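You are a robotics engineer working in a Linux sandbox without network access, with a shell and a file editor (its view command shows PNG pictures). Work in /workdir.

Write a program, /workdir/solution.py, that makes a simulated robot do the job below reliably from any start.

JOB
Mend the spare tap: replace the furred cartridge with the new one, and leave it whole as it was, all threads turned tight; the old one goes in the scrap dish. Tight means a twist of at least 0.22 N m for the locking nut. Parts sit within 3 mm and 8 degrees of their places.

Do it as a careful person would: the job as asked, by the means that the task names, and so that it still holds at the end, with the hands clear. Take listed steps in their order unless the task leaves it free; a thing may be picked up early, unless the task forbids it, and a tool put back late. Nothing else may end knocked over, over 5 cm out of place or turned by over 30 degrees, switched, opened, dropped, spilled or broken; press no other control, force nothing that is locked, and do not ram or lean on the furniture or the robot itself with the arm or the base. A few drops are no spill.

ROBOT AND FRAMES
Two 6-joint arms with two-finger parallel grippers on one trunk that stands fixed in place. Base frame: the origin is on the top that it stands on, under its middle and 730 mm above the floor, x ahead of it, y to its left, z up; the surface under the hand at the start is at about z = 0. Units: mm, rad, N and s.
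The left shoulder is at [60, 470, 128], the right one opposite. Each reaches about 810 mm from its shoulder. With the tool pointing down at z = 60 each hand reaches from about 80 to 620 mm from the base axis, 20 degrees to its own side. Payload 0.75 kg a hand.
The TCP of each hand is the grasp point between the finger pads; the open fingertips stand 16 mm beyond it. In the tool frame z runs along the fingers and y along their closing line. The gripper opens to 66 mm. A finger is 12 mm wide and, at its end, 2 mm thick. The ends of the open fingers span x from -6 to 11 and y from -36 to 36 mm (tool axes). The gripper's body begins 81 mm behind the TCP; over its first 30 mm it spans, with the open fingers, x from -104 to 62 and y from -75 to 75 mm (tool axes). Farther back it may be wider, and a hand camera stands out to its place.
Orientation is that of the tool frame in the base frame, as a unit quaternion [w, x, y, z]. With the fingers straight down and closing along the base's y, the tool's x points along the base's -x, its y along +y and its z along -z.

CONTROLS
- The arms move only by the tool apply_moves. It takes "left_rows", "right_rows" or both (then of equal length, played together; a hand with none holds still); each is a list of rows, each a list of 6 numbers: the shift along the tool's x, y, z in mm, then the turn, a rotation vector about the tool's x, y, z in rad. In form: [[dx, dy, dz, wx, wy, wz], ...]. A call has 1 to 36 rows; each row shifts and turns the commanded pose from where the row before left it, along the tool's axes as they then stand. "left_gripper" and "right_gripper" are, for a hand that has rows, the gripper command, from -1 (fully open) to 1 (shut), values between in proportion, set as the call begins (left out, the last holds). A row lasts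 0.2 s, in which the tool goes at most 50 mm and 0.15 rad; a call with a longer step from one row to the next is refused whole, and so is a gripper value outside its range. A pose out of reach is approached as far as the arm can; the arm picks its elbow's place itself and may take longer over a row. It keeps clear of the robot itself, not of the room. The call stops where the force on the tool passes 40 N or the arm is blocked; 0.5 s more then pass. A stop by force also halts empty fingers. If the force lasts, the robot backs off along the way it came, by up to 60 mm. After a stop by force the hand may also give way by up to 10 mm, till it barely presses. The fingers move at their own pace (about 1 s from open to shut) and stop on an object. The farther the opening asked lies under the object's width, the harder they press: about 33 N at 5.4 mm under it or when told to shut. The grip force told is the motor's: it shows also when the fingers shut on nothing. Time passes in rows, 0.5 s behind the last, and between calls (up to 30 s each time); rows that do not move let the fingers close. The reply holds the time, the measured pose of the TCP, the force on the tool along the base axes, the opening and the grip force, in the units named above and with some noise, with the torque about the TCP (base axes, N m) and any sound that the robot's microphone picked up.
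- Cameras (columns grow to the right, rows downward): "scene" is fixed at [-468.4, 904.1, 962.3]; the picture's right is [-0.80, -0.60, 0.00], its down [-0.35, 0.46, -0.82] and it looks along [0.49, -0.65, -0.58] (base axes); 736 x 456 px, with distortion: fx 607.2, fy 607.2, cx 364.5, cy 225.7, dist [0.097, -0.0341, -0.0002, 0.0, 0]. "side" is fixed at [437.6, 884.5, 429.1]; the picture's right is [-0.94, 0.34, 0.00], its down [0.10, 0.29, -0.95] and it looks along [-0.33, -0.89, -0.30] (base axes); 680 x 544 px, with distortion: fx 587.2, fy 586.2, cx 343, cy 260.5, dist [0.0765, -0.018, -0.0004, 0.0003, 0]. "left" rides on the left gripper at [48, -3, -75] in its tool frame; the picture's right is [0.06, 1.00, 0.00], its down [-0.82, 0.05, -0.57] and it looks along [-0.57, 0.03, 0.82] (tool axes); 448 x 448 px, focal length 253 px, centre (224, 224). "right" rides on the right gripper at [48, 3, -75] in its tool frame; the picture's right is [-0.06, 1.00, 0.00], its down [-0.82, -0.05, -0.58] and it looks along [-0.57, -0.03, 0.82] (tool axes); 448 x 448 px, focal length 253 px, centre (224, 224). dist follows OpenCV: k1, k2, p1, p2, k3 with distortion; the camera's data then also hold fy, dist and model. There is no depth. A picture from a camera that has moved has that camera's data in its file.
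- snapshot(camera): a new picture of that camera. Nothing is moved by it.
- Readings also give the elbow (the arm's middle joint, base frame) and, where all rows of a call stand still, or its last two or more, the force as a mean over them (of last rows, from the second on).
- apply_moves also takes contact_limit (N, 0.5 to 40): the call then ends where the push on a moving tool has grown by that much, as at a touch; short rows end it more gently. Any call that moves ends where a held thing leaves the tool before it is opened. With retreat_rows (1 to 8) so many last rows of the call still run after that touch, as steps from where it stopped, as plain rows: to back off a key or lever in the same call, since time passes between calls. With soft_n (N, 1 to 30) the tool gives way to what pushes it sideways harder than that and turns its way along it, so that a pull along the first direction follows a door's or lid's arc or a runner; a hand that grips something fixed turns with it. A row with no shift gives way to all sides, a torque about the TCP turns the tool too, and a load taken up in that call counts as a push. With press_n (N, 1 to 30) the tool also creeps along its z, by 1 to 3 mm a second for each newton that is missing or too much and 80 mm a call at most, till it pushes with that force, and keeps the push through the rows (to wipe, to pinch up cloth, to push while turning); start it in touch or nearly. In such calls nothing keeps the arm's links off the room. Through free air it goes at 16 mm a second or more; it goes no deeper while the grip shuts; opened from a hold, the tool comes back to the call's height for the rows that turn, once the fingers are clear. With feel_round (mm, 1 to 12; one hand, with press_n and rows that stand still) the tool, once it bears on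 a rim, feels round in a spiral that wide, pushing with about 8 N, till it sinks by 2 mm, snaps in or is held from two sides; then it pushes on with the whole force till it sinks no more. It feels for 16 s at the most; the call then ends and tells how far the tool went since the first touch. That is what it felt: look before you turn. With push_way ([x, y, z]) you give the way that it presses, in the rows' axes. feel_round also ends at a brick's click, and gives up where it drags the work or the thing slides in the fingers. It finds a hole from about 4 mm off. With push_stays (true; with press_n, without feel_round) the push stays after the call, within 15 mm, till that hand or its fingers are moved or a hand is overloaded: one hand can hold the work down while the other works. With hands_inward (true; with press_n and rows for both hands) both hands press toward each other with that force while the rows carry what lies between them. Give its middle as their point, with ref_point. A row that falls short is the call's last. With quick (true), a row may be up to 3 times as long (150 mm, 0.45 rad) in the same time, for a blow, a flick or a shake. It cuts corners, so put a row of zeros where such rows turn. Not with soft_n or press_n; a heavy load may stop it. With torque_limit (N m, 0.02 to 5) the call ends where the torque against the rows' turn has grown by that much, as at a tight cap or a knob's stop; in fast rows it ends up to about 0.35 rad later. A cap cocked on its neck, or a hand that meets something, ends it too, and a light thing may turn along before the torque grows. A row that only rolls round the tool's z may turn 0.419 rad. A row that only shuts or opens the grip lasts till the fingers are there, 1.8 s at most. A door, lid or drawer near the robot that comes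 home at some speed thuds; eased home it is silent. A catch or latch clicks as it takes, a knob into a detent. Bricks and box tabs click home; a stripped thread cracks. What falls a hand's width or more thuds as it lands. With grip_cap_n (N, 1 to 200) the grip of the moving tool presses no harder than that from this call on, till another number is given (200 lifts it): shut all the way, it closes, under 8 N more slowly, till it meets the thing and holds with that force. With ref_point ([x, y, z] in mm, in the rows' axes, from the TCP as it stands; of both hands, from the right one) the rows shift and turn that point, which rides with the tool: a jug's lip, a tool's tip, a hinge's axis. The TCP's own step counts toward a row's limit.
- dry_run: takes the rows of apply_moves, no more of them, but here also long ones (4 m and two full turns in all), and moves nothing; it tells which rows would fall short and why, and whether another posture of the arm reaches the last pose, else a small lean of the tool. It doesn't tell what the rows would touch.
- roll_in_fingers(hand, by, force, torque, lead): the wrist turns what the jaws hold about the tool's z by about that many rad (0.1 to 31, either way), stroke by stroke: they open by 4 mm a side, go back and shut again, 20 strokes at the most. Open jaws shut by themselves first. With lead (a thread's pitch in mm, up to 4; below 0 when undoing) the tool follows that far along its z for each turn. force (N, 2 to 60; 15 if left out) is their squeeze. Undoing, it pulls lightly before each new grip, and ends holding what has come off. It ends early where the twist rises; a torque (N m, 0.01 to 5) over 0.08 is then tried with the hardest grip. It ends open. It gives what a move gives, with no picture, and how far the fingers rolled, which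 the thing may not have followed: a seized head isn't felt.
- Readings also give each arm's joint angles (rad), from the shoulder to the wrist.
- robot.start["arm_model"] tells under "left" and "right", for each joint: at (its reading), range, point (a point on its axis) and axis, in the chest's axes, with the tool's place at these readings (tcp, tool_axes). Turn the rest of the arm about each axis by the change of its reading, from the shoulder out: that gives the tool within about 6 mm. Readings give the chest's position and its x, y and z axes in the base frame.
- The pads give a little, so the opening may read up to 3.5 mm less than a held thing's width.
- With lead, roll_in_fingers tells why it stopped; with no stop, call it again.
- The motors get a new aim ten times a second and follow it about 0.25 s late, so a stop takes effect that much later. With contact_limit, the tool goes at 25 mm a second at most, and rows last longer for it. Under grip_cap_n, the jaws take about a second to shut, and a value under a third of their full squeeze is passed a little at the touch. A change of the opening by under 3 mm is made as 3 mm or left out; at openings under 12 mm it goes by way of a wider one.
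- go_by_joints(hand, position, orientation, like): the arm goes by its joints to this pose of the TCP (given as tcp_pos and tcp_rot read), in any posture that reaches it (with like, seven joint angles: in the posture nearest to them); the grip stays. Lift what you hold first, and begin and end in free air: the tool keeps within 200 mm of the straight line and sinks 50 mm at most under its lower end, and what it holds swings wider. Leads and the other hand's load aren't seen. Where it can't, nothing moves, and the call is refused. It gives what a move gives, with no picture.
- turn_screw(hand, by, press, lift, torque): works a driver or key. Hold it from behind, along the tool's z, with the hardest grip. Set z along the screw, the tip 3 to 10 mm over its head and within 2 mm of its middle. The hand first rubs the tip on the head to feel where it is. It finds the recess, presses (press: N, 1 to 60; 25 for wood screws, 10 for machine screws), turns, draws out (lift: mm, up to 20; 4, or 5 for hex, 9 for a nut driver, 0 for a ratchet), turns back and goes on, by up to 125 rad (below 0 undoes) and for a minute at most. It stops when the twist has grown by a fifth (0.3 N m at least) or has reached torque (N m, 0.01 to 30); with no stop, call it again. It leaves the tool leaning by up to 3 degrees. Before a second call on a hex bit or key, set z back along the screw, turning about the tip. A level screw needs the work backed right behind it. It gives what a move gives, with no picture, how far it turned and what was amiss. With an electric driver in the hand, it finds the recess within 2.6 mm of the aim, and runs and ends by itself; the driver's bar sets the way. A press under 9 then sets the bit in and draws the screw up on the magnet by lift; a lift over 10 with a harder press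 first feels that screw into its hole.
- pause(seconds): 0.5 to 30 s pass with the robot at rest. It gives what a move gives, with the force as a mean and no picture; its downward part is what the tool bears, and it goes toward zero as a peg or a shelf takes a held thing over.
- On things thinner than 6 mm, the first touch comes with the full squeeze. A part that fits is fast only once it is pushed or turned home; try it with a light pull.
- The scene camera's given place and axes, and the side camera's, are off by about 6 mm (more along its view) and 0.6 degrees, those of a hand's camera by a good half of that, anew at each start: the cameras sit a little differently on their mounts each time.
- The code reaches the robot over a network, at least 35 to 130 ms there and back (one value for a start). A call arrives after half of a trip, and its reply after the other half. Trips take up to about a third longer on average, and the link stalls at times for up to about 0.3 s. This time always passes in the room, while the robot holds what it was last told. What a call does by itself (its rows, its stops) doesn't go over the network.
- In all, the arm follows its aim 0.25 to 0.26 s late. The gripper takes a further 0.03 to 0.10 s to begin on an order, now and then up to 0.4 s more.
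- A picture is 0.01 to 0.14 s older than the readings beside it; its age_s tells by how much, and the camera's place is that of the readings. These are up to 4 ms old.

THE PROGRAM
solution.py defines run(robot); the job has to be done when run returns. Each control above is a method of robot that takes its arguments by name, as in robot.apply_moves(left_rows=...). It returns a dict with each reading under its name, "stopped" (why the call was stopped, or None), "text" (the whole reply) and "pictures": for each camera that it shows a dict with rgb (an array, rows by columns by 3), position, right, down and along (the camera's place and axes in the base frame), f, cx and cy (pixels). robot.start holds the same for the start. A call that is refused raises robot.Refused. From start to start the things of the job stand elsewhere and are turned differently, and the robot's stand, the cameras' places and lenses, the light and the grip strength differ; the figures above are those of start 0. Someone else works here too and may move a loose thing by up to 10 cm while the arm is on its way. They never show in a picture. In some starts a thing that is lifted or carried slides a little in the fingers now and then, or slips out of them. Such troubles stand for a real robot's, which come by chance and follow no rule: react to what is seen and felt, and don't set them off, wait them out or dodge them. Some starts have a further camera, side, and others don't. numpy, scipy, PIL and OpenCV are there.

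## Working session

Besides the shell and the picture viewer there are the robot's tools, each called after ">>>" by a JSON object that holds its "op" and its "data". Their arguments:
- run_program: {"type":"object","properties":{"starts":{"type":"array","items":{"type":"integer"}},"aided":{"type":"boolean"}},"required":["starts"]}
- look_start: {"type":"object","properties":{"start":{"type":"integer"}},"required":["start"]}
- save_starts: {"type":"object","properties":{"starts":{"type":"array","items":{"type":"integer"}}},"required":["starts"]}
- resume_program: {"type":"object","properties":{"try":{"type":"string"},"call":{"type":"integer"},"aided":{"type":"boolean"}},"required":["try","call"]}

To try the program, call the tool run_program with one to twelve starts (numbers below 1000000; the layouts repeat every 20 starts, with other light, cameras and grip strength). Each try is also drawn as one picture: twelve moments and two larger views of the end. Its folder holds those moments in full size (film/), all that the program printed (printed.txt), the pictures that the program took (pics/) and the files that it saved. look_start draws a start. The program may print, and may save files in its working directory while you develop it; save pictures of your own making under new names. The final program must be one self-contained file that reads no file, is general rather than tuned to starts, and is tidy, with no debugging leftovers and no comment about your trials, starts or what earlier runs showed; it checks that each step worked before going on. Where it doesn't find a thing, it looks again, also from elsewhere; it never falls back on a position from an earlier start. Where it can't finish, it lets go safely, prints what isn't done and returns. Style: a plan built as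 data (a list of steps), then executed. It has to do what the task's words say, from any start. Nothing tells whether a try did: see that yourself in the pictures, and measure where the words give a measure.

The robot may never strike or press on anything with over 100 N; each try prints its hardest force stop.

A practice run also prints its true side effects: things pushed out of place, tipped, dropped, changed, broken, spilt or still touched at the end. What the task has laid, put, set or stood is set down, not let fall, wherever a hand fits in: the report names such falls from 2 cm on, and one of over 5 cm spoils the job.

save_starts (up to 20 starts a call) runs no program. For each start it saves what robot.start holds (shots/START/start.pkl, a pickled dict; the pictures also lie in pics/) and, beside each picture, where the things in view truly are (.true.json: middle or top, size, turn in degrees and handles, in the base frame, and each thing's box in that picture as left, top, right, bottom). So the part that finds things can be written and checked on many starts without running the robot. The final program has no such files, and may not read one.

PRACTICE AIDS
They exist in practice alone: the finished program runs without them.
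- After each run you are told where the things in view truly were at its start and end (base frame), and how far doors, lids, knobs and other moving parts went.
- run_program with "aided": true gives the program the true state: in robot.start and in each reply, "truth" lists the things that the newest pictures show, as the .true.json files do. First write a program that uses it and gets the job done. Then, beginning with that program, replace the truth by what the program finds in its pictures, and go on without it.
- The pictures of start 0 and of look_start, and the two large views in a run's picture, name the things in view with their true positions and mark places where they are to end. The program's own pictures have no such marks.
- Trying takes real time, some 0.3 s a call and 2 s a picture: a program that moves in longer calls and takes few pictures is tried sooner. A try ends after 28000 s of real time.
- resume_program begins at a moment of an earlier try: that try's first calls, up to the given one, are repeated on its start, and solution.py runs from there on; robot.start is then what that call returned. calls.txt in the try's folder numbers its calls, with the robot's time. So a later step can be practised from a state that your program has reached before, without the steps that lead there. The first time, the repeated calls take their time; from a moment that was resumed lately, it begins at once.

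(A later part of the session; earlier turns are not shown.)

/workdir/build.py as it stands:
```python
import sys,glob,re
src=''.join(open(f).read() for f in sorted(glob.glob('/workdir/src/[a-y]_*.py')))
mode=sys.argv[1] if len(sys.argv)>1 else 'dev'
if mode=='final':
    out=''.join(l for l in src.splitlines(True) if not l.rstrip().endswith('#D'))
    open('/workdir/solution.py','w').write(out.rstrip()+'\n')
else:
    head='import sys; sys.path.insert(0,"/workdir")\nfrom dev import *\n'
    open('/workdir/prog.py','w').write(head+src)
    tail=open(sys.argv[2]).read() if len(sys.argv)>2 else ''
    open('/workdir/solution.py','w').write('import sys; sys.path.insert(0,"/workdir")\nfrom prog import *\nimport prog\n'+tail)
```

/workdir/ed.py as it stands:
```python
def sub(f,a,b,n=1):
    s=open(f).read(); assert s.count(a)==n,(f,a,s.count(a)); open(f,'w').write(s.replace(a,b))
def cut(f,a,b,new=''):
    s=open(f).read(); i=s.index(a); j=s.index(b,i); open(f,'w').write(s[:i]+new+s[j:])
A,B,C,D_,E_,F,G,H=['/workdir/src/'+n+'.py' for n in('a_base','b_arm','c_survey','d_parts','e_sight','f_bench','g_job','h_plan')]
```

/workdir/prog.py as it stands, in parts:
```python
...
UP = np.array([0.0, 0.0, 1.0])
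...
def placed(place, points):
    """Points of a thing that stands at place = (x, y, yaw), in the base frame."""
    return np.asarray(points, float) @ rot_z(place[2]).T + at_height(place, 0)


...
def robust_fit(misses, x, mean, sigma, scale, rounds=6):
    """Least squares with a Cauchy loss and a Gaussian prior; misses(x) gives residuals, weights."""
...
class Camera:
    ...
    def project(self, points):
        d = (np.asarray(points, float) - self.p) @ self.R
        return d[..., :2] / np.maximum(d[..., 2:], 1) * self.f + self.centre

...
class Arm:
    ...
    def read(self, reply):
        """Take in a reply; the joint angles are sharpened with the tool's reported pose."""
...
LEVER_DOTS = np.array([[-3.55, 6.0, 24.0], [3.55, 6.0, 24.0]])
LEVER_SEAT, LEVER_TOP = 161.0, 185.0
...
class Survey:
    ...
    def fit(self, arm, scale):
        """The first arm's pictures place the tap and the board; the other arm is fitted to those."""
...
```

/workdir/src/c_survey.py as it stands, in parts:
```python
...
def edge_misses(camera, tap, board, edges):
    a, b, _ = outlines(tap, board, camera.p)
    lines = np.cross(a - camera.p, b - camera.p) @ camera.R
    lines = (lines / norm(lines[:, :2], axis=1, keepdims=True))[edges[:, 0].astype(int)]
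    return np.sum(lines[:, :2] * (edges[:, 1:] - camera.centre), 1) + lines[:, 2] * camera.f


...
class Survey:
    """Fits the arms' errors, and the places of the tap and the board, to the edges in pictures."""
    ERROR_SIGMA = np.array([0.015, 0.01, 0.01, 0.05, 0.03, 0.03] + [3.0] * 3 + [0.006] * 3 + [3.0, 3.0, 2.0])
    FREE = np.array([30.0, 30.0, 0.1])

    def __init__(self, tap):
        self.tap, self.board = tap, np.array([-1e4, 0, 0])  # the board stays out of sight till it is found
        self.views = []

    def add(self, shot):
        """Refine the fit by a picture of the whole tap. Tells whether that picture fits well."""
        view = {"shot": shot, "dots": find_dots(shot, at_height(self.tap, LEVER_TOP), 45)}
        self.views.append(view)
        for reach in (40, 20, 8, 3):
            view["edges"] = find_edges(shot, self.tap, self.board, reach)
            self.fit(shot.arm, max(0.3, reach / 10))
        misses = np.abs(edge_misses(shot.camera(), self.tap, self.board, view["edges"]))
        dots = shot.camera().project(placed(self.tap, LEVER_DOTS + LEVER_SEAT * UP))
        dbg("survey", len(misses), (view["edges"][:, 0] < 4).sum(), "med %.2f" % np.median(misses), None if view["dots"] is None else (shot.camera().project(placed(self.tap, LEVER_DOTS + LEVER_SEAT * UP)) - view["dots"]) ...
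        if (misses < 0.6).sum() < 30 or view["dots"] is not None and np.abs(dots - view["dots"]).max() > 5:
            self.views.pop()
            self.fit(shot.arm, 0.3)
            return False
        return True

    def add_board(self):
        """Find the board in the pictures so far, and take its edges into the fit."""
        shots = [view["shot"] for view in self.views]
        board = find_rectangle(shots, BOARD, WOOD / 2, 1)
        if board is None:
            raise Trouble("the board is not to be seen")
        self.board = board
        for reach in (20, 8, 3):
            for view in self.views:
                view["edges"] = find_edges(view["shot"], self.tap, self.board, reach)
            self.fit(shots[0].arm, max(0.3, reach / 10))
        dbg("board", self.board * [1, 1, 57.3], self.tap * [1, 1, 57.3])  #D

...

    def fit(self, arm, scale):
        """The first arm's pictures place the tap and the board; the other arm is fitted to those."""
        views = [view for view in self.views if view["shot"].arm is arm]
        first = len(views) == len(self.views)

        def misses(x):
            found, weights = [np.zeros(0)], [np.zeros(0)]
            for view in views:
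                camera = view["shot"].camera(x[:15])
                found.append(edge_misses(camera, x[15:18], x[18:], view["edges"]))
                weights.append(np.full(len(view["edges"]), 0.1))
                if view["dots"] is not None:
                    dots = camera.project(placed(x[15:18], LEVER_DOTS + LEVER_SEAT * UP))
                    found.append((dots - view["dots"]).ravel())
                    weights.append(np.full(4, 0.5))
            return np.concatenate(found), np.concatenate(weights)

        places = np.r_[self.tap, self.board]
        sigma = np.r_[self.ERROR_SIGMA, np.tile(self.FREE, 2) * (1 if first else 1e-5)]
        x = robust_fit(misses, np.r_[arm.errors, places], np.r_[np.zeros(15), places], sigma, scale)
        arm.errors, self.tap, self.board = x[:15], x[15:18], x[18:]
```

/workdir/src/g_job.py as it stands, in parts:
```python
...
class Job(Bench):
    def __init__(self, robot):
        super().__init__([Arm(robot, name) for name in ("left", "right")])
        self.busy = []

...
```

```bash
cd /workdir && cat src/g_job.py src/h_plan.py
```

```text
# ---------------------------------------------------------------- the job

# Places at which the tap is sought, each with the camera's heading (degrees).
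OVERVIEWS = [(195, 20, 0), (140, -20, 0), (260, 20, 0), (195, -20, 60), (195, 20, -60), (195, 200, 0), (195, -200, 0)]
# Calibration views: back and to the left of the tap, height, the wrist's roll, its two leans (degrees).
SURVEY_VIEWS = [(30, 0, 270, 0, 15, 0), (0, 0, 230, 75, 0, 0), (0, 0, 230, 160, 0, 0), (40, 30, 240, 100, -15, -15),
                (0, 0, 230, -75, 0, 0), (0, 0, 230, -160, 0, 0), (40, -30, 240, -100, -15, 15)]
WIDE_VIEWS = [(x, y, BOARD_TOP) for x in (40, -130) for y in (-90, 90, -260, 260)]  # in the board's frame
EMPTY = 2.5  # fingers that shut to less than this hold nothing
STROKE = radians(160)
THREAD, STROKE_LEAD = 4.7, 1.33
# Two readings have to pass these twists. They include the wrist's friction, so both lie well over 0.22 N m.
TIGHT, TIGHT_ENOUGH = 0.36, 0.31


class Job(Bench):
    def __init__(self, robot):
        super().__init__([Arm(robot, name) for name in ("left", "right")])
        self.busy = []

    # -- the steps

    def measure(self):
        """Find the tap and the board, and calibrate both arms on them."""
        for arm in self.arms:
            arm.errors = np.zeros(15)
        self.stand_clear()
        place, shot = self.find_tap()
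        self.arms.sort(key=lambda arm: arm is not shot.arm)
        self.survey = Survey(place)
        self.survey.add(shot)
        for arm in self.arms:
            self.engage(arm)
            good = 0
            for view in SURVEY_VIEWS:
                arm.go(*self.survey_pose(arm, *view), within=25, pace=40)
                TAG("survey")  #D
                good += self.survey.add(arm.look())
            if good < len(SURVEY_VIEWS) - 2:
                raise Trouble("the tap is not clear in the pictures")
            if arm is self.arms[0]:
                self.survey.add_board()

    def find_dish(self):
        self.dish = self.seek("dish", self.dish, DISH, RED, 1)

    def find_part(self, name):
        """Look for a part, round where it was and then all over the board, till a close look bears it out."""
        part, sights = self.parts[name], []
        if part.foot is not None:
            self.tap_has_moved()
        places = placed(self.survey.board, lattice(span(260, 4), span(400, 4), [0]))
        places = places[places[:, 0] > BACK_LIMIT]
        for shot in self.views(part.foot):
            sights = sights[-2:] + [Sight(shot)]
            pose = len(sights) > 1 and Search(part, sights).best(*self.resting_poses(part, places))
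            if pose:
                if self.inspect(part, pose[0]):
                    return
                places = places[norm((places - pose[0])[:, :2], axis=1) > 15]
        raise Trouble(f"the {name} is not to be seen")

    def bring(self, name, goal):
        """Bring a part to the "board", the "dish" or the "tap"; one that is on the tap is fitted anew."""
        part = self.parts[name]
        for _ in range(4):
            if part.where == "lost":
                self.find_part(name)
            if part.where == goal != "tap":
                return
            if part.where == "tap":
                part.foot, part.R = self.on_axis(part.foot[2]), rot_z(self.survey.tap[2])
            rib_unknown = part.ribbed and part.where in ("board", "dish") and not self.find_rib(part)
            route = part.where != "askew" and self.route(part, "board" if rib_unknown else goal)
            if not route:
                self.retrieve(part)
                continue
            arm, grip, stop, foot, yaw = route
            dbg("ROUTE", part.name, part.where, "->", stop, arm.name, np.degrees([heading(-grip[:, 0]), np.arccos(-grip[2, 2])]), foot, np.degrees(yaw))  #D
            self.pick(arm, part, grip)
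            if stop == "tap":
                self.mount(arm, part)
            elif stop == "dish":
                self.find_dish()
                self.set_down(arm, part, stop)
            else:
                self.set_down(arm, part, stop, foot, yaw)
            if stop == goal:
                return
        raise Trouble(f"the {name} does not get there")

    def stand_clear(self):
        for arm in self.arms:
            self.rest(arm)

    def recover(self):
        """Free the hands after a failed step. What one still holds is laid on the board, to be looked for anew."""
        for arm in sorted(self.busy, key=lambda arm: arm.held is not None):
            part = arm.held
            arm.bear(0)
            if part is not None:
                arm.shut()
                part.where, part.foot = "lost", at_height(arm.p, BOARD_TOP)
                arm.hang = part.height + FINGERTIPS
                in_tap = norm((arm.p - self.on_axis(0))[:2]) < 20 and arm.p[2] - arm.hang < self.tap_top()
                if arm.gap > EMPTY and (self.fits(arm, 2 * part.radius) or not in_tap):
                    self.lay_down(arm, part)
            arm.release(arm.ajar)
            arm.go(*arm.within_reach(arm.p - 40 * arm.R[:, 2], arm.R), 5, pace=8)
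            self.rise(arm, pace=15)
            arm.open_to(Arm.OPENING)

    # -- moving about

    def nearest(self, point):
        """The hand to look at a point with: the one that holds something, or else the nearer one."""
        return min(self.arms, key=lambda arm: (arm.held is None, norm(arm.shoulder - point)))

    def rest(self, arm):
        """Bring a hand up and in front of its own shoulder."""
        p = arm.home(300)
        arm.go(p, down(0), 25, 40, self.way_to(arm, p, down(0)))
        self.busy = [other for other in self.busy if other is not arm]

    def engage(self, arm):
        """Make this the only hand over the board."""
        for other in self.busy:
            if other is not arm:
                self.rest(other)
        self.busy = [arm]

    def way_to(self, arm, p, R):
        """The corners of the way to a pose: up, out from the mast, across, in and down."""
        def way_out(at, tool):
            corners = [at, at_height(at, max(at[2], z))]
            if abs(at[1]) < TURN_LIMIT + 40:
                corners.append(np.maximum(corners[1], [TURN_LIMIT, at[1], z]))
            return [arm.within_reach(b, tool) for a, b in zip(corners, corners[1:]) if norm(b - a) > 4]

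        if self.survey is None or norm((p - arm.p)[:2]) < 12 and norm(logm(R @ arm.R.T)) < 0.3:
            return []
        z = self.travel_height(arm.p, p, arm.hang)
        return way_out(arm.p, arm.R) + way_out(p, R)[::-1]

    def travel(self, arm, p, R, within):
        self.engage(arm)
        arm.go(p, R, within, via=self.way_to(arm, p, R))

    def rise(self, arm, pace):
        z = self.travel_height(arm.p, arm.p, arm.hang)
        if arm.p[2] < z:
            arm.go(*arm.within_reach(at_height(arm.p, z), arm.R), 5, pace)

    # -- looking

    def survey_pose(self, arm, back, left, z, roll, pitch, lean):
        """A calibration pose, drawn back toward the shoulder as far as the arm needs."""
        outward = unit(self.on_axis(0) - at_height(arm.shoulder, 0))
        aside = np.cross(UP, outward)
        R = expm(radians(pitch) * aside + radians(lean) * outward) @ down(heading(outward) + radians(roll))
        for further in range(0, 300, 15):
            p = self.on_axis(z) - (back + further) * outward + left * aside
            if arm.ease(p, R) > 0:
                return p, R
        raise Trouble("the tap is out of reach")

    def look_at(self, arm, point, R, z):
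        """A picture of a point, past whatever the hand holds, with the tool turned as R and at the height z."""
        seat, turn = arm.mount
        p = point - R @ seat
        rays = [R @ turn @ [aside, -0.4, 1] for aside in ((0,) if arm.held is None else (-0.5, 0.5))]
        places = sorted((p + ray * (z - p[2]) / ray[2] for ray in rays), key=lambda at: norm(at - arm.shoulder))
        for share in np.arange(0, 1, 0.04):
            for p in places:
                p = p + share * (arm.home(z) - p)
                if self.room(arm, p, R, self.obstacles(tap=False)) > 0:
                    self.travel(arm, p, R, 6)
                    return arm.look()
        raise Trouble("there is no room to look from")

    def find_tap(self):
        """The tap's rough place and a picture of it: its lever's dots are sought, and then seen from right above."""
        def look(place, yaw):
            point = at_height(place, LEVER_TOP)
            TAG("overview")  #D
            shot = self.look_at(self.nearest(point), point, down(radians(yaw)), 330)
            dots = find_dots(shot, point, 250)
            if dots is None:
                return None, shot
            red, blue = shot.camera().on_plane(dots, point)
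            dbg("dots", red, np.degrees(heading(blue - red)))  #D
            return np.r_[(red - rot_z(heading(blue - red)) @ LEVER_DOTS[0])[:2], heading(blue - red)], shot

        for *place, yaw in OVERVIEWS:
            first, shot = look(place, yaw)
            if first is not None:
                second, shot = look(first, yaw)
                if second is not None and norm((second - first)[:2]) < 45 and abs(wrap(second[2] - first[2])) < 0.4:
                    return second, shot
        raise Trouble("the tap is not to be seen")

    def views(self, near):
        """Wide pictures: of the place `near`, or without one those of the survey, and then of all the board."""
        points = list(placed(self.survey.board, WIDE_VIEWS))
        if near is None:
            yield from (view["shot"] for view in self.survey.views[::-1])
        else:
            points = sorted(points + [at_height(near, BOARD_TOP)], key=lambda point: norm((point - near)[:2]))
        for point in points:
            arm = self.nearest(point)
            for turn in radians((0, 100, -100)):
                TAG("wide")  #D
                yield self.look_at(arm, point, down(heading(point - arm.shoulder) + turn), 240)

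    def seek(self, name, near, *shape):
        """The place of the plate or the dish, once a picture bears out the one before it."""
        shots = []
        for shot in self.views(near):
            shots.append(shot)
            place = find_rectangle(shots, *shape)
            if place is not None and near is not None and norm((place - near)[:2]) < 10:
                return place
            near = place
        raise Trouble(f"the {name} is not to be seen")

    def tap_has_moved(self):
        """Look from afar whether the tap has been moved, and if so place it anew."""
        place = self.seek("tap", self.survey.tap, PLATE, WOOD, -1, self.survey.tap[2])
        moved = norm((place - self.survey.tap) * [1, 1, 90]) > 7
        dbg("plate", (place - self.survey.tap) * [1, 1, 57.3])  #D
        if moved:
            self.survey.tap = place
            self.survey.follow(self.busy[0].look())
        return moved

    def close_views(self, part, middle, first):
        """Close pictures of a place from all sides that leave room for a hand, beginning at the heading `first`."""
        obstacles = [(place, box, margin + 6) for place, box, margin in self.obstacles(part)]
        arms = sorted(self.arms, key=lambda arm: norm(arm.shoulder - middle))
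        for turn in ALL_ROUND:
            for arm, distance, lean in product(arms, (65, 95, 125, 155), (15, 0, 30)):
                R = rot_z(first) @ grips([turn], lean)[0]
                p = middle - distance * R[:, 2]
                if self.way_room(arm, p, R, obstacles) > 0.4:
                    self.travel(arm, p, R, 4)
                    TAG("inspect " + part.name)  #D
                    yield Sight(arm.look())
                    break

    def inspect(self, part, near):
        """Look closely whether a part is at this place, and how it stands or lies there."""
        outward = heading(near - self.nearest(near).shoulder)
        search = Search(part, list(islice(self.close_views(part, near, outward), 3)))
        middles, axes = self.resting_poses(part, near + lattice(span(18, 3), span(18, 3), [0]))
        if part.handle:
            top_shows = any(find_dots(sight.shot, near, 35) is not None for sight in search.sights)
            right_way = axes[:, 2] >= 0 if top_shows else axes[:, 2] <= 0
            middles, axes = middles[right_way], axes[right_way]
        pose = search.best(middles, axes)
        R = pose and search.orientation(*pose)
        if R is None:
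            return False
        foot = pose[0] - pose[1] * part.height / 2
        on_tap = norm((foot - self.on_axis(0))[:2]) < 8 and foot[2] > part.seat - 8
        ground = foot[2] if on_tap else self.grounded([pose[0]])[0, 2]
        where = "tap" if on_tap else "dish" if beside(pose[0], self.dish, DISH) == 0 else "board"
        if R[2, 2] > np.cos(radians(11)) and abs(foot[2] - ground) < 7:
            guess = at_height(pose[0], ground), rot_z(heading(R[:, 0]))
            fits = [sight.pose(part, *guess, (6, 6, 6 * on_tap, 0)) for sight in search.sights]
            if not any(fits):
                return False
            foot, R = next(fit for fit in fits if fit)
            foot = foot if on_tap else at_height(foot, ground)
        elif where != "dish" or part.name != "old cartridge" or pose[0][2] > DISH[4] + part.radius + 4:
            where = "askew"
        part.where, part.foot, part.R = where, foot, R
        dbg("FOUND", part.name, where, foot, R[:, 2] * 10, LAST.get(NAMES[part.name]))  #D
        return True

    def find_rib(self, part):
        """Look round a standing cartridge till its rib shows, and not just a sheen on its flank."""
        for sight in self.close_views(part, part.middle, part.yaw):
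            self.sight_part(part, sight.shot)
            if sight.rib_turn(part.foot, part.R, within=43) is not None:
                return True
        return False

    def sight_tap(self, shot):
        """Place the tap anew by its plate and its top. Tells whether that top is as it should be."""
        leeway = 3.5 if self.survey.follow(shot) else np.inf  # a top that lies farther off the plate's axis is cocked
        sight, stack = Sight(shot), self.stack()
        if stack:
            pose = sight.pose(stack[0], self.on_axis(stack[0].foot[2]), rot_z(self.survey.tap[2]), (5, 5, 0, 0))
        else:
            score, *pose = sight.settle(NECK_RINGS, self.on_axis(0), np.eye(3), (5, 5, 0, 0))
            dbg("neck", round(score, 2), pose[0])  #D
            pose = pose if score > CLEAR else None
        dbg("tap", self.survey.tap * [1, 1, 57.3], None if pose is None else pose[0] - self.on_axis(0))  #D
        if pose is not None and norm((pose[0] - self.survey.tap)[:2]) < leeway:
            self.survey.tap = at_height(pose[0], self.survey.tap[2])
        return pose is not None

    def sight_part(self, part, shot):
        """Bring the place of a part that stands under the hand up to date."""
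        if part.where == "tap":
            pose = (self.on_axis(0), rot_z(self.survey.tap[2])) if self.sight_tap(shot) else None
< truncated lines 307-315 >
...ight, and its pose."""
        self.travel(arm, *arm.holding(foot, R), 2)
        TAG("held " + part.name)  #D
        shot = arm.look()
        if arm.gap < EMPTY:
            raise Trouble(f"the {part.name} is not in the hand")
        (p, tool), (offset, turn) = arm.pose_at(shot.q), arm.grasp
        sight = Sight(shot)
        pose = sight.pose(part, p + tool @ offset - 6 * UP, tool @ turn, (4, 4, 11, radians(9)), p, tool[:, 1])
        if pose is not None:
            arm.grasp = (pose[0] - p) @ tool, tool.T @ pose[1]
            dbg("in hand", tool @ (arm.grasp[0] - offset), np.degrees(logm(pose[1] @ (tool @ turn).T)))  #D
        return sight, pose

    # -- taking and leaving a part

    def pick(self, arm, part, grip):
        """Look at a part, grip it, free it and lift it."""
        on_tap = part.where == "tap"
        self.engage(arm)
        arm.open_to(part.opening)
        self.travel(arm, part.foot + (part.height + 30) * UP, part.R @ grip, 1.5)
        TAG("above " + part.name)  #D
        self.sight_part(part, arm.look())
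        R = part.R @ grip
        arm.go(part.foot + part.hold * UP, R, 0.8, pace=12, via=[(part.foot + (part.height + 24) * UP, R)])
        if on_tap and part.joint == "thread":
            arm.roll(self.stroke(arm, -1))
        self.grip(arm, part)
        if on_tap:
            if part.joint == "thread":
                self.unscrew(arm, part)
                R = down(heading(-arm.R[:, 0]))
            arm.go(self.on_axis(arm.p[2] + 12), R, 4, pace=3)
        arm.hold(part, part.hold * UP, grip, part.hold)
        self.rise(arm, pace=8 if on_tap else 25)

    @staticmethod
    def fits(arm, width):
        return -4.5 < arm.gap - width < 3

    def grip(self, arm, part, width=None):
        arm.shut()
        if not self.fits(arm, width or 2 * part.radius):
            part.where = "lost"
            raise Trouble(f"the {part.name} is not between the fingers")

    @staticmethod
    def lower(arm, p, R):
        """Lower the hand in short steps till it is at `p` or what it holds rests on something."""
        height = max(arm.p[2] - p[2], 0)
        for z in np.linspace(height, 0, int(height / 6.5) + 2)[1:]:
            arm.step(p + z * UP, R, pace=2, learn=False)
            dbg("lower", round(z), arm.p - p - z * UP, arm.force)  #D
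            if arm.p[2] - p[2] - z > 6.5:
                return

    @staticmethod
    def let_go(arm, part):
        """Open the fingers and take them straight up, clear of the part."""
        arm.release(part.opening)
        arm.go(at_height(arm.p, part.foot[2] + part.height + 30), arm.R, 4, pace=12)

    def place_for(self, arm, part, grip, where):
        """The place (foot, yaw) at which a held part is best left."""
        ease, foot, yaw = self.relay((arm, grip), part) if where == "board" else (0, None, None)
        if ease < 0.1:
            _, foot, yaw = self.end_pose([(arm, grip)], part, where)
        if foot is None:
            raise Trouble(f"there is no place for the {part.name} within reach")
        return foot, yaw

    def set_down(self, arm, part, where, *place):
        """Stand the held part at a place (foot, yaw), or without one at the best."""
        foot, yaw = place or self.place_for(arm, part, arm.grasp[1].T, where)
        self.hover(arm, part, foot + 35 * UP, rot_z(yaw))
        arm.go(*arm.holding(foot + 16 * UP, rot_z(yaw)), 2, pace=15)
        self.lower(arm, *arm.holding(foot - 2 * UP, rot_z(yaw)))
        part.where, part.foot, part.R = where, foot, rot_z(yaw)
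        self.let_go(arm, part)
        TAG("left " + part.name)  #D
        self.sight_part(part, arm.look())

    def lay_down(self, arm, part):
        """Lower a part onto the board by feel, however it sits between the fingers."""
        grip = arm.grasp[1].T if arm.grasp[1][2, 2] < -0.9 else part.grips[0]
        self.rise(arm, pace=6)
        part.foot, yaw = self.place_for(arm, part, grip, "board")
        self.travel(arm, part.foot + (arm.hang + 5) * UP, rot_z(yaw) @ grip, 3)
        self.lower(arm, part.foot + FINGERTIPS * UP, rot_z(yaw) @ grip)

    # -- a part that has fallen

    def retrieve(self, part):
        """Take up a part that lies askew or in an awkward place, and stand it on the board."""
        arm, tcp, grip, width = self.any_grip(part)
        R = part.R @ grip
        dbg("RETRIEVE", part.name, arm.name, "tool z", R[:, 2] * 10, "lean on part", np.degrees(np.arccos(-grip[2, 2])).round(), width)  #D
        self.engage(arm)
        arm.open_to(width + FETCH_PLAY)
        p, back = part.foot + part.R @ tcp, FETCH_WAY[-1][0] * R[:, 2]
        self.travel(arm, p - back, R, 1.5)
        TAG("fetch " + part.name)  #D
        part.where = "lost"
        if not Search(part, [Sight(arm.look())]).still_there(by_handle=width < 2 * part.radius):
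            raise Trouble(f"the {part.name} is not where it was")
        arm.go(p, R, 1.2, pace=10)
        self.grip(arm, part, width)
        arm.hold(part, tcp, grip, part.height + FINGERTIPS)
        arm.go(p - back, R, 5, pace=10)
        room, other = self.second_grip(part, tcp, grip)
        if room > 0 and (grip[2, 2] >= FROM_ABOVE or self.end_pose([(arm, grip)], part, "board")[0] < 0.1):
            arm = self.hand_over(arm, part, other)
        self.set_down(arm, part, "board")

    def hand_over(self, giver, part, grip):
        """Hold a part out to the other hand, which looks at it and takes it by its top. Gives that hand."""
        taker = next(arm for arm in self.arms if arm is not giver)
        self.travel(giver, *giver.holding(*self.meeting(giver, taker, grip)), 3)
        foot, R = giver.p + giver.R @ giver.grasp[0], giver.R @ giver.grasp[1]

        def over(height):
            return foot + height * R[:, 2], R @ grip

        self.busy.append(taker)
        taker.open_to(part.opening)
        taker.go(*over(part.height + 30), 1.5, via=[over(part.height + 70)])
        TAG("offered " + part.name)  #D
        pose = Sight(taker.look()).pose(part, foot, R, (7, 7, 7, radians(13)), giver.p, giver.R[:, 1])
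        if pose is None:
            raise Trouble(f"the {part.name} is not to be seen in the other hand")
        dbg("offered", (pose[0] - foot) @ R, np.degrees(logm(R.T @ pose[1])))  #D
        foot, R = pose[0], pose[1] if part.handle else frames(pose[1][:, 2], R[:, 0])
        taker.go(*over(part.hold), 1.0, pace=10, via=[over(part.height + 24)])
        self.grip(taker, part)
        taker.hold(part, part.hold * UP, grip, part.hold)
        giver.release(giver.ajar + 7)
        giver.go(giver.p - 60 * giver.R[:, 2], giver.R, 5, pace=12)
        self.engage(taker)
        return taker

    # -- at the tap

    def mount(self, arm, part):
        """Put the held part on the tap, make it fast, and look whether it sits right."""
        def facing():
            if part.joint == "thread":
                return down(heading(self.on_axis(0) - arm.shoulder) + STROKE) @ arm.grasp[1]
            return rot_z(self.survey.tap[2])

        top = self.tap_top()
        for _ in range(2):
            p, tool = arm.holding(self.on_axis(top + 14), facing())
            TAG("tap for " + part.name)  #D
            if self.sight_tap(self.look_at(arm, self.on_axis(top), tool, p[2])) or not self.tap_has_moved():
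                break
        R = facing()
        sight, pose = self.hover(arm, part, self.on_axis(top + 14), R)
        if part.ribbed:
            if pose is None or sight.rib_turn(*pose) is None:
                raise Trouble(f"the rib of the {part.name} is not to be seen")
            score, neck, _ = sight.settle(NEAR_NECK, self.on_axis(0), np.eye(3), (5, 5, 0, 0))
            dbg("near neck", round(score, 2), neck - self.on_axis(0))  #D
            if score > CLEAR:
                self.survey.tap = (self.survey.tap + at_height(neck, self.survey.tap[2])) / 2
        arm.go(*arm.holding(self.on_axis(part.entry + 4), R), 0.5, pace=5, via=[arm.holding(self.on_axis(top + 8), R)])
        TAG("entry " + part.name); arm.look()  #D
        arm.heard = ""
        self.insert(arm, part, self.on_axis(part.seat + THREAD * (part.joint == "thread")), R)
        arm.held, part.where, part.foot = None, "tap", self.on_axis(part.seat)
        if part.joint == "thread":
            self.screw(arm, part)
        self.let_go(arm, part)
        if part.joint == "push":
            self.press(arm, part)
        TAG("left " + part.name)  #D
        pose = Sight(arm.look()).pose(part, self.on_axis(part.seat + 4), R, (3, 3, 9, 0))
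        dbg("sits", None if pose is None else (pose[0] - part.foot, np.degrees(logm(pose[1] @ R.T)[2]).round(1)))  #D
        if pose is None or pose[0][2] > part.seat + 3.5 or part.handle and norm(logm(pose[1] @ R.T)) > radians(5):
            part.where = "lost"
            raise Trouble(f"the {part.name} does not sit right")

    def insert(self, arm, part, foot, R):
        """Lower the held part to `foot`; where it sticks, stir it under a light push and go on."""
        for size in (0, 1.2, 2.0, 3.0, 2.0, 1.2):
            if size:
                z = arm.p[2] - 4
                ring = [arm.holding(foot + size * rot_z(angle)[:, 0], R @ rot_z(radians(3 * size) * np.sin(angle / 2)))
                        for angle in np.linspace(0, 4 * pi, 17)]
                ring = [(at_height(p, z), tool) for p, tool in ring + [arm.holding(foot, R)]]
                arm.step(*ring[-1], pace=2, via=ring[:-1], learn=False)
                dbg("STIR", size, arm.p - ring[-1][0], arm.force)  #D
            self.lower(arm, *arm.holding(foot - 2 * UP, R))
            short = arm.p[2] - arm.holding(foot, R)[0][2]
            dbg("short", round(short, 1))  #D
            if short < max(4.5, (part.entry - foot[2]) / 4.5):
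                arm.bear(0)
                return
        raise Trouble(f"the {part.name} does not go home")

    def press(self, arm, part):
        """Press on a part with both fingertips till it snaps home."""
        R, top = down(heading(-arm.R[:, 0])), part.seat + part.pad[1] + FINGERTIPS
        arm.open_to(2 * part.pad[0] - 4)
        arm.go(self.on_axis(top + 6), R, 1.2, pace=8)
        arm.step(self.on_axis(top - 1), R, pace=2, learn=False)
        for give in range(-5, -41, -5):
            if arm.heard.rfind("snap") > arm.heard.rfind("pop") or arm.force[2] > 31:
                break
            arm.bear(give)
        arm.bear(0)
        if "snap" not in arm.heard: dbg("NO SNAP")  #D
        arm.go(self.on_axis(part.seat + part.height + 30), R, 4, pace=8)
        arm.open_to(part.opening)

    @staticmethod
    def stroke(arm, end):
        """The roll that is left to the counterclockwise (+1) or clockwise (-1) end of the wrist's way."""
        return end * STROKE - arm.q[5] * np.sign(arm.chain.state(arm.q)[2][5, 2])

    def regrip(self, arm, part, end, rise):
        """Let go of the nut, roll the wrist back to one end of its way and grip it `rise` over its seat."""
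        arm.open_to(part.opening)
        arm.roll(self.stroke(arm, end))
        p, R = self.on_axis(part.seat + part.hold + np.clip(rise, 0, THREAD)), down(heading(-arm.R[:, 0]))
        if norm((arm.p - p) * [1, 1, 0.7]) > 1.3 or norm(logm(R @ arm.R.T)) > 0.015:
            arm.go(p, R, 1.0)
        self.grip(arm, part)

    def unscrew(self, arm, part):
        """Turn the nut, stroke by stroke, till a light pull lifts it."""
        arm.roll(0.5, pace=0.1)
        for stroke in range(1, 9):
            arm.roll(self.stroke(arm, 1), pace=0.3)
            dbg("stroke", arm.p, arm.gap, arm.twist)  #D
            if stroke * STROKE_LEAD > THREAD:
                p, R = self.on_axis(arm.p[2]), down(heading(-arm.R[:, 0]))
                arm.step(p + 9 * UP, R, pace=4, learn=False)
                dbg("pull", arm.p[2] - p[2], arm.force)  #D
                if arm.p[2] - p[2] > 5.5:
                    return
                arm.step(p, R, pace=4, learn=False)
            self.regrip(arm, part, -1, stroke * STROKE_LEAD)
        raise Trouble("the nut does not come off")

    def screw(self, arm, part):
        """Turn the nut down, stroke by stroke, and then in small steps till it is tight."""
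        for stroke in range(1, 8):
            arm.bear(-1.5)
            stopped = arm.roll(self.stroke(arm, -1), pace=0.25 if stroke < 3 else 0.1, torque_limit=0.15)
            dbg("stroke", arm.p, arm.gap, arm.twist, stopped, np.degrees(arm.q[5]))  #D
            arm.bear(0)
            if stopped:
                break
            self.regrip(arm, part, 1, THREAD - stroke * STROKE_LEAD)
        if not stopped or stroke < 3:
            raise Trouble("the nut does not run down its thread")
        if self.stroke(arm, -1) > -radians(25):
            self.regrip(arm, part, 0, 0)
        twists = [0]
        for _ in range(9):
            arm.roll(-radians(2.5), pace=0.03)
            twists = sorted(twists + [arm.twist])
            dbg("tighten", arm.twist, arm.p, arm.gap)  #D
            if twists[-2] > TIGHT:
                break
        arm.bear(0)
        if twists[-2] < TIGHT_ENOUGH:
            raise Trouble("the nut does not get tight")


# ---------------------------------------------------------------- the plan

PLAN = [("find the tap and calibrate the arms", Job.measure, ()),
        ("find the scrap dish", Job.find_dish, ()),
        ("find the new cartridge", Job.find_part, ("new cartridge",)),
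        ("take the lever off", Job.bring, ("lever", "board")),
        ("take the dome off", Job.bring, ("dome", "board")),
        ("unscrew the locking nut", Job.bring, ("nut", "board")),
        ("put the old cartridge in the scrap dish", Job.bring, ("old cartridge", "dish")),
        ("fit the new cartridge", Job.bring, ("new cartridge", "tap")),
        ("screw the locking nut on tight", Job.bring, ("nut", "tap")),
        ("press the dome on", Job.bring, ("dome", "tap")),
        ("press the lever on", Job.bring, ("lever", "tap")),
        ("take the hands away", Job.stand_clear, ())]
ATTEMPTS = 5


def carry_out(job, text, action, arguments, troubled=False):
    """Try a step till it works, freeing the hand after each trouble. Tells whether it did work."""
    for _ in range(ATTEMPTS):
        try:
            if troubled:
                job.recover()
            dbg("=====", text, job.arms[0].robot._n - 1)  #D
            action(job, *arguments)
            return True
        except (Trouble, ValueError, cv2.error) as trouble:  # the latter come from fits to a blank picture
            print(f"Trying to {text}: {trouble}.")
            log_trouble(job, trouble)  #D
            troubled = True
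    return False


def run(robot):
    job = Job(robot)
    JOB.append(job)  #D
    for number, step in enumerate(PLAN):
        if not carry_out(job, *step):
            carry_out(job, *PLAN[-1], troubled=True)
            print("Not done: " + "; ".join(text for text, _, _ in PLAN[number:-1]) + ".")
            return
    print("The tap is mended.")
```

```bash
cd /workdir && cp -r src old/src_042 && cat > /tmp/e.py <<'EOF'
from ed import *
sub(C, "ERROR_SIGMA = np.array([0.015, 0.01,", "ERROR_SIGMA = np.array([0.03, 0.01,")
sub(C, """    def __init__(self, tap):
        self.tap, self.board""", """    def __init__(self, arms, tap):
        self.arms = arms
        self.tap, self.board""")
sub(C, "self.fit(shot.arm, max(0.3, reach / 10))", "self.fit(max(0.3, reach / 10))")
sub(C, "self.fit(shot.arm, 0.3)", "self.fit(0.3)")
sub(C, "self.fit(shots[0].arm, max(0.3, reach / 10))", "self.fit(max(0.3, reach / 10))")
s=open(C).read()
i=s.index("    def fit(self, arm, scale):")
s=s[:i]+'''    def fit(self, scale):
        """Fit the tap's place, the board's place and both arms' errors to all pictures at once."""
        def misses(x):
            tap, board, errors = x[:3], x[3:6], x[6:].reshape(-1, 15)
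            found, weights = [np.zeros(0)], [np.zeros(0)]
            for view in self.views:
                camera = view["shot"].camera(errors[self.arms.index(view["shot"].arm)])
                found.append(edge_misses(camera, tap, board, view["edges"]))
                weights.append(np.full(len(view["edges"]), 0.1))
                if view["dots"] is not None:
                    dots = camera.project(placed(tap, LEVER_DOTS + LEVER_SEAT * UP))
                    found.append((dots - view["dots"]).ravel())
                    weights.append(np.full(4, 0.5))
            return np.concatenate(found), np.concatenate(weights)

        places, errors = np.r_[self.tap, self.board], np.concatenate([arm.errors for arm in self.arms])
        sigma = np.r_[self.FREE, self.FREE, self.ERROR_SIGMA, self.ERROR_SIGMA]
        x = robust_fit(misses, np.r_[places, errors], np.r_[places, np.zeros_like(errors)], sigma, scale)
        self.tap, self.board = x[:3], x[3:6]
        for arm, errors in zip(self.arms, x[6:].reshape(-1, 15)):
            arm.errors = errors


'''
open(C,'w').write(s)
sub(G, "self.survey = Survey(place)", "self.survey = Survey(self.arms, place)")
EOF
PYTHONPATH=/workdir python3 /tmp/e.py && python3 build.py dev t_full.py && python3 -c "import prog" && cat t_full.py && sed -n 300,320p src/g_job.py
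```

```text
def run(robot):
    try: prog.run(robot)
    except Exception as e:
        dbg('CRASH',traceback.format_exc()); print('CRASH',repr(e))
    finally:
        job=JOB[0]; dump(robot,tap=TAP0[0] if TAP0 else job.survey and job.survey.tap,board=job.survey and job.survey.board)
            self.survey.tap = at_height(pose[0], self.survey.tap[2])
        return pose is not None

    def sight_part(self, part, shot):
        """Bring the place of a part that stands under the hand up to date."""
        if part.where == "tap":
            pose = (self.on_axis(0), rot_z(self.survey.tap[2])) if self.sight_tap(shot) else None
        else:
            pose = Sight(shot).pose(part, part.foot, part.R, (9, 9, 0, 0))
        if pose is None:
            part.where = "lost"
            raise Trouble(f"the {part.name} is not where it was")
        part.foot, part.R = at_height(pose[0], part.foot[2]), pose[1]

    def hover(self, arm, part, foot, R):
        """Hold the part over a place and look how it sits between the fingers. Gives that sight, and its pose."""
        self.travel(arm, *arm.holding(foot, R), 2)
        TAG("held " + part.name)  #D
        shot = arm.look()
        if arm.gap < EMPTY:
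            raise Trouble(f"the {part.name} is not in the hand")
```

>>> {"op": "run_program", "data": {"starts": [157,158,159,160,161,162,163,164,165,166,167,168], "aided": true}}

```text
start 157: the program ran to its end; ended at 636 s after 306 calls; force stops 0; side effects: none; picture: runs/043_start157/film.png
truly, at the start (base frame, mm): new cartridge middle [124.0, -80.0, 46.0], turned -90.0 degrees; dome cover middle [145.0, 45.0, 140.0], turned -90.0 degrees; tap lever middle [145.0, 79.0, 173.0], turned -90.0 degrees; scrap dish top [145.0, -175.0, 19.0], turned -90.0 degrees; tap body middle [145.0, 71.0, 73.0], turned -90.0 degrees; spare tap leaflet middle [437.0, 230.0, 133.0], turned -89.0 degrees; tap board middle [195.0, 55.0, 8.0], turned -90.0 degrees; scrap dish middle [145.0, -175.0, 26.0], turned -90.0 degrees
truly, at the end (base frame, mm): new cartridge middle [144.0, 46.0, 142.0], turned -90.0 degrees; dome cover middle [145.0, 45.0, 140.0], turned -90.0 degrees; tap lever middle [145.0, 79.0, 173.0], turned -90.0 degrees; furred cartridge middle [147.0, -172.0, 50.0], turned -120.0 degrees; scrap dish top [145.0, -175.0, 19.0], turned -90.0 degrees; spare tap leaflet middle [437.0, 230.0, 133.0], turned -89.0 degrees; scrap dish middle [145.0, -175.0, 26.0], turned -90.0 degrees; tap body middle [145.0, 71.0, 73.0], turned -90.0 degrees
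The tap is mended.

start 158: the program ran to its end; ended at 676 s after 330 calls; force stops 0; side effects: none; picture: runs/043_start158/film.png
truly, at the start (base frame, mm): new cartridge middle [199.0, -88.0, 46.0], turned 44.0 degrees; dome cover middle [145.0, 45.0, 140.0], turned -90.0 degrees; tap lever middle [145.0, 79.0, 173.0], turned -90.0 degrees; scrap dish top [145.0, -175.0, 19.0], turned -90.0 degrees; tap body middle [145.0, 71.0, 73.0], turned -90.0 degrees; tap board middle [195.0, 55.0, 8.0], turned -90.0 degrees; scrap dish middle [145.0, -175.0, 26.0], turned -90.0 degrees; spare tap leaflet middle [451.0, 304.0, 133.0], turned -89.0 degrees
truly, at the end (base frame, mm): dome cover middle [145.0, 45.0, 140.0], turned -90.0 degrees; tap lever middle [145.0, 78.0, 173.0], turned -90.0 degrees; furred cartridge middle [144.0, -179.0, 50.0], turned -90.0 degrees; scrap dish top [145.0, -175.0, 19.0], turned -90.0 degrees; spare tap leaflet middle [451.0, 304.0, 133.0], turned -89.0 degrees; scrap dish middle [145.0, -175.0, 26.0], turned -90.0 degrees; tap body middle [145.0, 71.0, 73.0], turned -90.0 degrees
The tap is mended.

start 159: the program ran to its end; ended at 608 s after 297 calls; force stops 0; side effects: none; picture: runs/043_start159/film.png
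truly, at the start (base frame, mm): new cartridge middle [158.0, -158.0, 46.0], turned 0.0 degrees; dome cover middle [195.0, -55.0, 140.0], turned -90.0 degrees; tap lever middle [195.0, -21.0, 173.0], turned -90.0 degrees; scrap dish top [195.0, -275.0, 19.0], turned -90.0 degrees; scrap dish middle [195.0, -275.0, 26.0], turned -90.0 degrees; tap body middle [195.0, -29.0, 73.0], turned -90.0 degrees
truly, at the end (base frame, mm): new cartridge middle [194.0, -55.0, 142.0], turned -90.0 degrees; dome cover middle [195.0, -55.0, 140.0], turned -90.0 degrees; tap lever middle [195.0, -22.0, 173.0], turned -90.0 degrees; furred cartridge middle [199.0, -276.0, 50.0], turned -180.0 degrees; scrap dish top [195.0, -275.0, 19.0], turned -90.0 degrees; scrap dish middle [195.0, -275.0, 26.0], turned -90.0 degrees; spare tap leaflet middle [510.0, 174.0, 133.0], turned -94.0 degrees; tap body middle [195.0, -29.0, 73.0], turned -90.0 degrees
The tap is mended.

start 160: the program ran to its end; ended at 603 s after 305 calls; force stops 0; side effects: none; picture: runs/043_start160/film.png
truly, at the start (base frame, mm): new cartridge middle [201.0, -84.0, 46.0], turned -9.0 degrees; dome cover middle [145.0, 45.0, 140.0], turned -90.0 degrees; tap lever middle [145.0, 79.0, 173.0], turned -90.0 degrees; scrap dish top [110.0, -175.0, 19.0], turned -8.0 degrees; tap body middle [145.0, 71.0, 73.0], turned -90.0 degrees; tap board middle [195.0, 55.0, 8.0], turned -90.0 degrees; spare tap leaflet middle [462.0, 232.0, 133.0], turned -92.0 degrees; scrap dish middle [110.0, -175.0, 26.0], turned -8.0 degrees
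truly, at the end (base frame, mm): new cartridge middle [144.0, 45.0, 142.0], turned -91.0 degrees; dome cover middle [145.0, 45.0, 140.0], turned -90.0 degrees; tap lever middle [145.0, 79.0, 173.0], turned -90.0 degrees; furred cartridge middle [112.0, -172.0, 50.0], turned -90.0 degrees; scrap dish top [110.0, -175.0, 19.0], turned -8.0 degrees; spare tap leaflet middle [462.0, 232.0, 133.0], turned -92.0 degrees; scrap dish middle [110.0, -175.0, 26.0], turned -8.0 degrees; tap body middle [145.0, 71.0, 73.0], turned -90.0 degrees
The tap is mended.

start 161: the program ran to its end; ended at 617 s after 307 calls; force stops 0; side effects: none; picture: runs/043_start161/film.png
truly, at the start (base frame, mm): new cartridge middle [318.0, -114.0, 46.0], turned 57.0 degrees; dome cover middle [245.0, 45.0, 140.0], turned -90.0 degrees; tap lever middle [245.0, 79.0, 173.0], turned -90.0 degrees; scrap dish top [189.0, -161.0, 19.0], turned -99.0 degrees; tap body middle [245.0, 71.0, 73.0], turned -90.0 degrees; scrap dish middle [189.0, -161.0, 26.0], turned -99.0 degrees; tap board middle [295.0, 55.0, 8.0], turned -90.0 degrees; spare tap leaflet middle [551.0, 275.0, 133.0], turned -85.0 degrees
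truly, at the end (base frame, mm): new cartridge middle [244.0, 45.0, 142.0], turned -89.0 degrees; dome cover middle [245.0, 45.0, 140.0], turned -90.0 degrees; tap lever middle [245.0, 79.0, 173.0], turned -90.0 degrees; furred cartridge middle [192.0, -166.0, 50.0], turned -91.0 degrees; scrap dish top [189.0, -161.0, 19.0], turned -99.0 degrees; spare tap leaflet middle [551.0, 275.0, 133.0], turned -85.0 degrees; scrap dish middle [189.0, -161.0, 26.0], turned -99.0 degrees; tap body middle [245.0, 71.0, 73.0], turned -90.0 degrees; tap board middle [295.0, 55.0, 8.0], turned -90.0 degrees
The tap is mended.

start 162: the program ran to its end; ended at 658 s after 316 calls; force stops 0; side effects: none; picture: runs/043_start162/film.png
truly, at the start (base frame, mm): new cartridge middle [121.0, -97.0, 46.0], turned 93.0 degrees; dome cover middle [145.0, 45.0, 140.0], turned -90.0 degrees; tap lever middle [145.0, 79.0, 173.0], turned -90.0 degrees; scrap dish top [145.0, -175.0, 19.0], turned -90.0 degrees; tap body middle [145.0, 71.0, 73.0], turned -90.0 degrees; tap board middle [195.0, 55.0, 8.0], turned -90.0 degrees; scrap dish middle [145.0, -175.0, 26.0], turned -90.0 degrees; spare tap leaflet middle [439.0, 322.0, 133.0], turned -89.0 degrees
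truly, at the end (base frame, mm): new cartridge middle [144.0, 45.0, 142.0], turned -91.0 degrees; dome cover middle [145.0, 45.0, 140.0], turned -90.0 degrees; tap lever middle [145.0, 79.0, 173.0], turned -90.0 degrees; furred cartridge middle [147.0, -175.0, 50.0], turned -90.0 degrees; scrap dish top [145.0, -175.0, 19.0], turned -90.0 degrees; spare tap leaflet middle [439.0, 322.0, 133.0], turned -89.0 degrees; scrap dish middle [145.0, -175.0, 26.0], turned -90.0 degrees; tap body middle [145.0, 71.0, 73.0], turned -90.0 degrees
The tap is mended.

start 163: the program ran to its end; ended at 616 s after 317 calls; force stops 0; side effects: none; picture: runs/043_start163/film.png
truly, at the start (base frame, mm): new cartridge middle [311.0, -83.0, 46.0], turned 63.0 degrees; dome cover middle [245.0, 45.0, 140.0], turned -90.0 degrees; tap lever middle [245.0, 79.0, 173.0], turned -90.0 degrees; scrap dish top [202.0, -163.0, 19.0], turned 88.0 degrees; tap body middle [245.0, 71.0, 73.0], turned -90.0 degrees; scrap dish middle [202.0, -163.0, 26.0], turned 88.0 degrees; tap board middle [295.0, 55.0, 8.0], turned -90.0 degrees; spare tap leaflet middle [533.0, 327.0, 133.0], turned -90.0 degrees
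truly, at the end (base frame, mm): new cartridge middle [244.0, 45.0, 142.0], turned -89.0 degrees; dome cover middle [245.0, 45.0, 140.0], turned -90.0 degrees; tap lever middle [245.0, 79.0, 173.0], turned -90.0 degrees; furred cartridge middle [204.0, -167.0, 50.0], turned -90.0 degrees; scrap dish top [202.0, -163.0, 19.0], turned 88.0 degrees; spare tap leaflet middle [533.0, 327.0, 133.0], turned -90.0 degrees; scrap dish middle [202.0, -163.0, 26.0], turned 88.0 degrees; tap body middle [245.0, 71.0, 73.0], turned -90.0 degrees; tap board middle [295.0, 55.0, 8.0], turned -90.0 degrees
The tap is mended.

start 164: the program ran to its end; ended at 627 s after 311 calls; force stops 0; side effects: none; picture: runs/043_start164/film.png
truly, at the start (base frame, mm): new cartridge middle [124.0, -80.0, 46.0], turned -90.0 degrees; dome cover middle [145.0, 45.0, 140.0], turned -90.0 degrees; tap lever middle [145.0, 79.0, 173.0], turned -90.0 degrees; scrap dish top [145.0, -175.0, 19.0], turned -90.0 degrees; tap body middle [145.0, 71.0, 73.0], turned -90.0 degrees; spare tap leaflet middle [467.0, 207.0, 133.0], turned -92.0 degrees; tap board middle [195.0, 55.0, 8.0], turned -90.0 degrees; scrap dish middle [145.0, -175.0, 26.0], turned -90.0 degrees
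truly, at the end (base frame, mm): new cartridge middle [143.0, 46.0, 142.0], turned -90.0 degrees; dome cover middle [145.0, 45.0, 140.0], turned -90.0 degrees; tap lever middle [145.0, 79.0, 173.0], turned -90.0 degrees; furred cartridge middle [147.0, -174.0, 50.0], turned -63.0 degrees; scrap dish top [145.0, -175.0, 19.0], turned -90.0 degrees; spare tap leaflet middle [467.0, 207.0, 133.0], turned -92.0 degrees; scrap dish middle [145.0, -175.0, 26.0], turned -90.0 degrees; tap body middle [145.0, 71.0, 73.0], turned -90.0 degrees
The tap is mended.

start 165: the program ran to its end; ended at 744 s after 365 calls; force stops 0; side effects: none; picture: runs/043_start165/film.png
truly, at the start (base frame, mm): new cartridge middle [236.0, -99.0, 46.0], turned 166.0 degrees; dome cover middle [195.0, 45.0, 140.0], turned -90.0 degrees; tap lever middle [195.0, 79.0, 173.0], turned -90.0 degrees; scrap dish top [195.0, -175.0, 19.0], turned -90.0 degrees; tap body middle [195.0, 71.0, 73.0], turned -90.0 degrees; scrap dish middle [195.0, -175.0, 26.0], turned -90.0 degrees; tap board middle [245.0, 55.0, 8.0], turned -90.0 degrees; spare tap leaflet middle [519.0, 245.0, 133.0], turned -91.0 degrees
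truly, at the end (base frame, mm): new cartridge middle [194.0, 45.0, 142.0], turned -90.0 degrees; dome cover middle [195.0, 45.0, 140.0], turned -90.0 degrees; tap lever middle [195.0, 78.0, 173.0], turned -90.0 degrees; furred cartridge middle [197.0, -176.0, 50.0], turned -60.0 degrees; scrap dish top [195.0, -175.0, 19.0], turned -90.0 degrees; spare tap leaflet middle [519.0, 245.0, 133.0], turned -91.0 degrees; scrap dish middle [195.0, -175.0, 26.0], turned -90.0 degrees; tap body middle [195.0, 71.0, 73.0], turned -90.0 degrees; tap board middle [245.0, 55.0, 8.0], turned -90.0 degrees
Trying to take the dome off: stopped in row 5 (left hand): the held thing left the tool; the commanded pose is now the measured one.
Trying to screw the locking nut on tight: the nut is not where it was.
The tap is mended.

start 166: the program ran to its end; ended at 685 s after 330 calls; force stops 0; side effects: none; picture: runs/043_start166/film.png
truly, at the start (base frame, mm): new cartridge middle [206.0, -95.0, 46.0], turned 179.0 degrees; dome cover middle [145.0, 45.0, 140.0], turned -90.0 degrees; tap lever middle [145.0, 79.0, 173.0], turned -90.0 degrees; scrap dish top [145.0, -175.0, 19.0], turned -90.0 degrees; tap body middle [145.0, 71.0, 73.0], turned -90.0 degrees; scrap dish middle [145.0, -175.0, 26.0], turned -90.0 degrees; tap board middle [195.0, 55.0, 8.0], turned -90.0 degrees; spare tap leaflet middle [451.0, 267.0, 133.0], turned -90.0 degrees
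truly, at the end (base frame, mm): new cartridge middle [143.0, 45.0, 142.0], turned -89.0 degrees; dome cover middle [145.0, 45.0, 140.0], turned -90.0 degrees; tap lever middle [145.0, 79.0, 173.0], turned -90.0 degrees; furred cartridge middle [144.0, -170.0, 50.0], turned -120.0 degrees; scrap dish top [145.0, -175.0, 19.0], turned -90.0 degrees; spare tap leaflet middle [451.0, 267.0, 133.0], turned -90.0 degrees; scrap dish middle [145.0, -175.0, 26.0], turned -90.0 degrees
The tap is mended.

start 167: the program ran to its end; ended at 956 s after 444 calls; force stops 0; side effects: none; picture: runs/043_start167/film.png
truly, at the start (base frame, mm): new cartridge middle [139.0, -74.0, 46.0], turned 160.0 degrees; dome cover middle [195.0, 45.0, 140.0], turned -90.0 degrees; tap lever middle [195.0, 79.0, 173.0], turned -90.0 degrees; scrap dish top [195.0, -175.0, 19.0], turned -90.0 degrees; tap body middle [195.0, 71.0, 73.0], turned -90.0 degrees; tap board middle [245.0, 55.0, 8.0], turned -90.0 degrees; scrap dish middle [195.0, -175.0, 26.0], turned -90.0 degrees; spare tap leaflet middle [524.0, 317.0, 133.0], turned -88.0 degrees
truly, at the end (base frame, mm): new cartridge middle [194.0, 44.0, 142.0], turned -90.0 degrees; dome cover middle [195.0, 45.0, 140.0], turned 72.0 degrees; tap lever middle [195.0, 78.0, 173.0], turned -90.0 degrees; furred cartridge middle [195.0, -174.0, 50.0], turned -123.0 degrees; scrap dish top [195.0, -175.0, 19.0], turned -90.0 degrees; spare tap leaflet middle [524.0, 317.0, 133.0], turned -88.0 degrees; scrap dish middle [195.0, -175.0, 26.0], turned -90.0 degrees; tap body middle [195.0, 71.0, 73.0], turned -90.0 degrees
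Trying to press the dome on: the dome is not where it was.
Trying to press the dome on: the dome does not go home.
The tap is mended.

start 168: the program ran to its end; ended at 642 s after 307 calls; force stops 0; side effects: none; picture: runs/043_start168/film.png
truly, at the start (base frame, mm): new cartridge middle [178.0, -86.0, 46.0], turned 124.0 degrees; dome cover middle [145.0, 45.0, 140.0], turned -90.0 degrees; tap lever middle [145.0, 79.0, 173.0], turned -90.0 degrees; scrap dish top [145.0, -175.0, 19.0], turned -90.0 degrees; tap body middle [145.0, 71.0, 73.0], turned -90.0 degrees; spare tap leaflet middle [478.0, 219.0, 133.0], turned -90.0 degrees; scrap dish middle [145.0, -175.0, 26.0], turned -90.0 degrees; tap board middle [195.0, 55.0, 8.0], turned -90.0 degrees
truly, at the end (base frame, mm): new cartridge middle [144.0, 46.0, 142.0], turned -90.0 degrees; dome cover middle [145.0, 45.0, 140.0], turned -90.0 degrees; tap lever middle [145.0, 79.0, 173.0], turned -90.0 degrees; furred cartridge middle [148.0, -172.0, 50.0], turned -120.0 degrees; scrap dish top [145.0, -175.0, 19.0], turned -90.0 degrees; spare tap leaflet middle [478.0, 219.0, 133.0], turned -90.0 degrees; scrap dish middle [145.0, -175.0, 26.0], turned -90.0 degrees
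The tap is mended.
```

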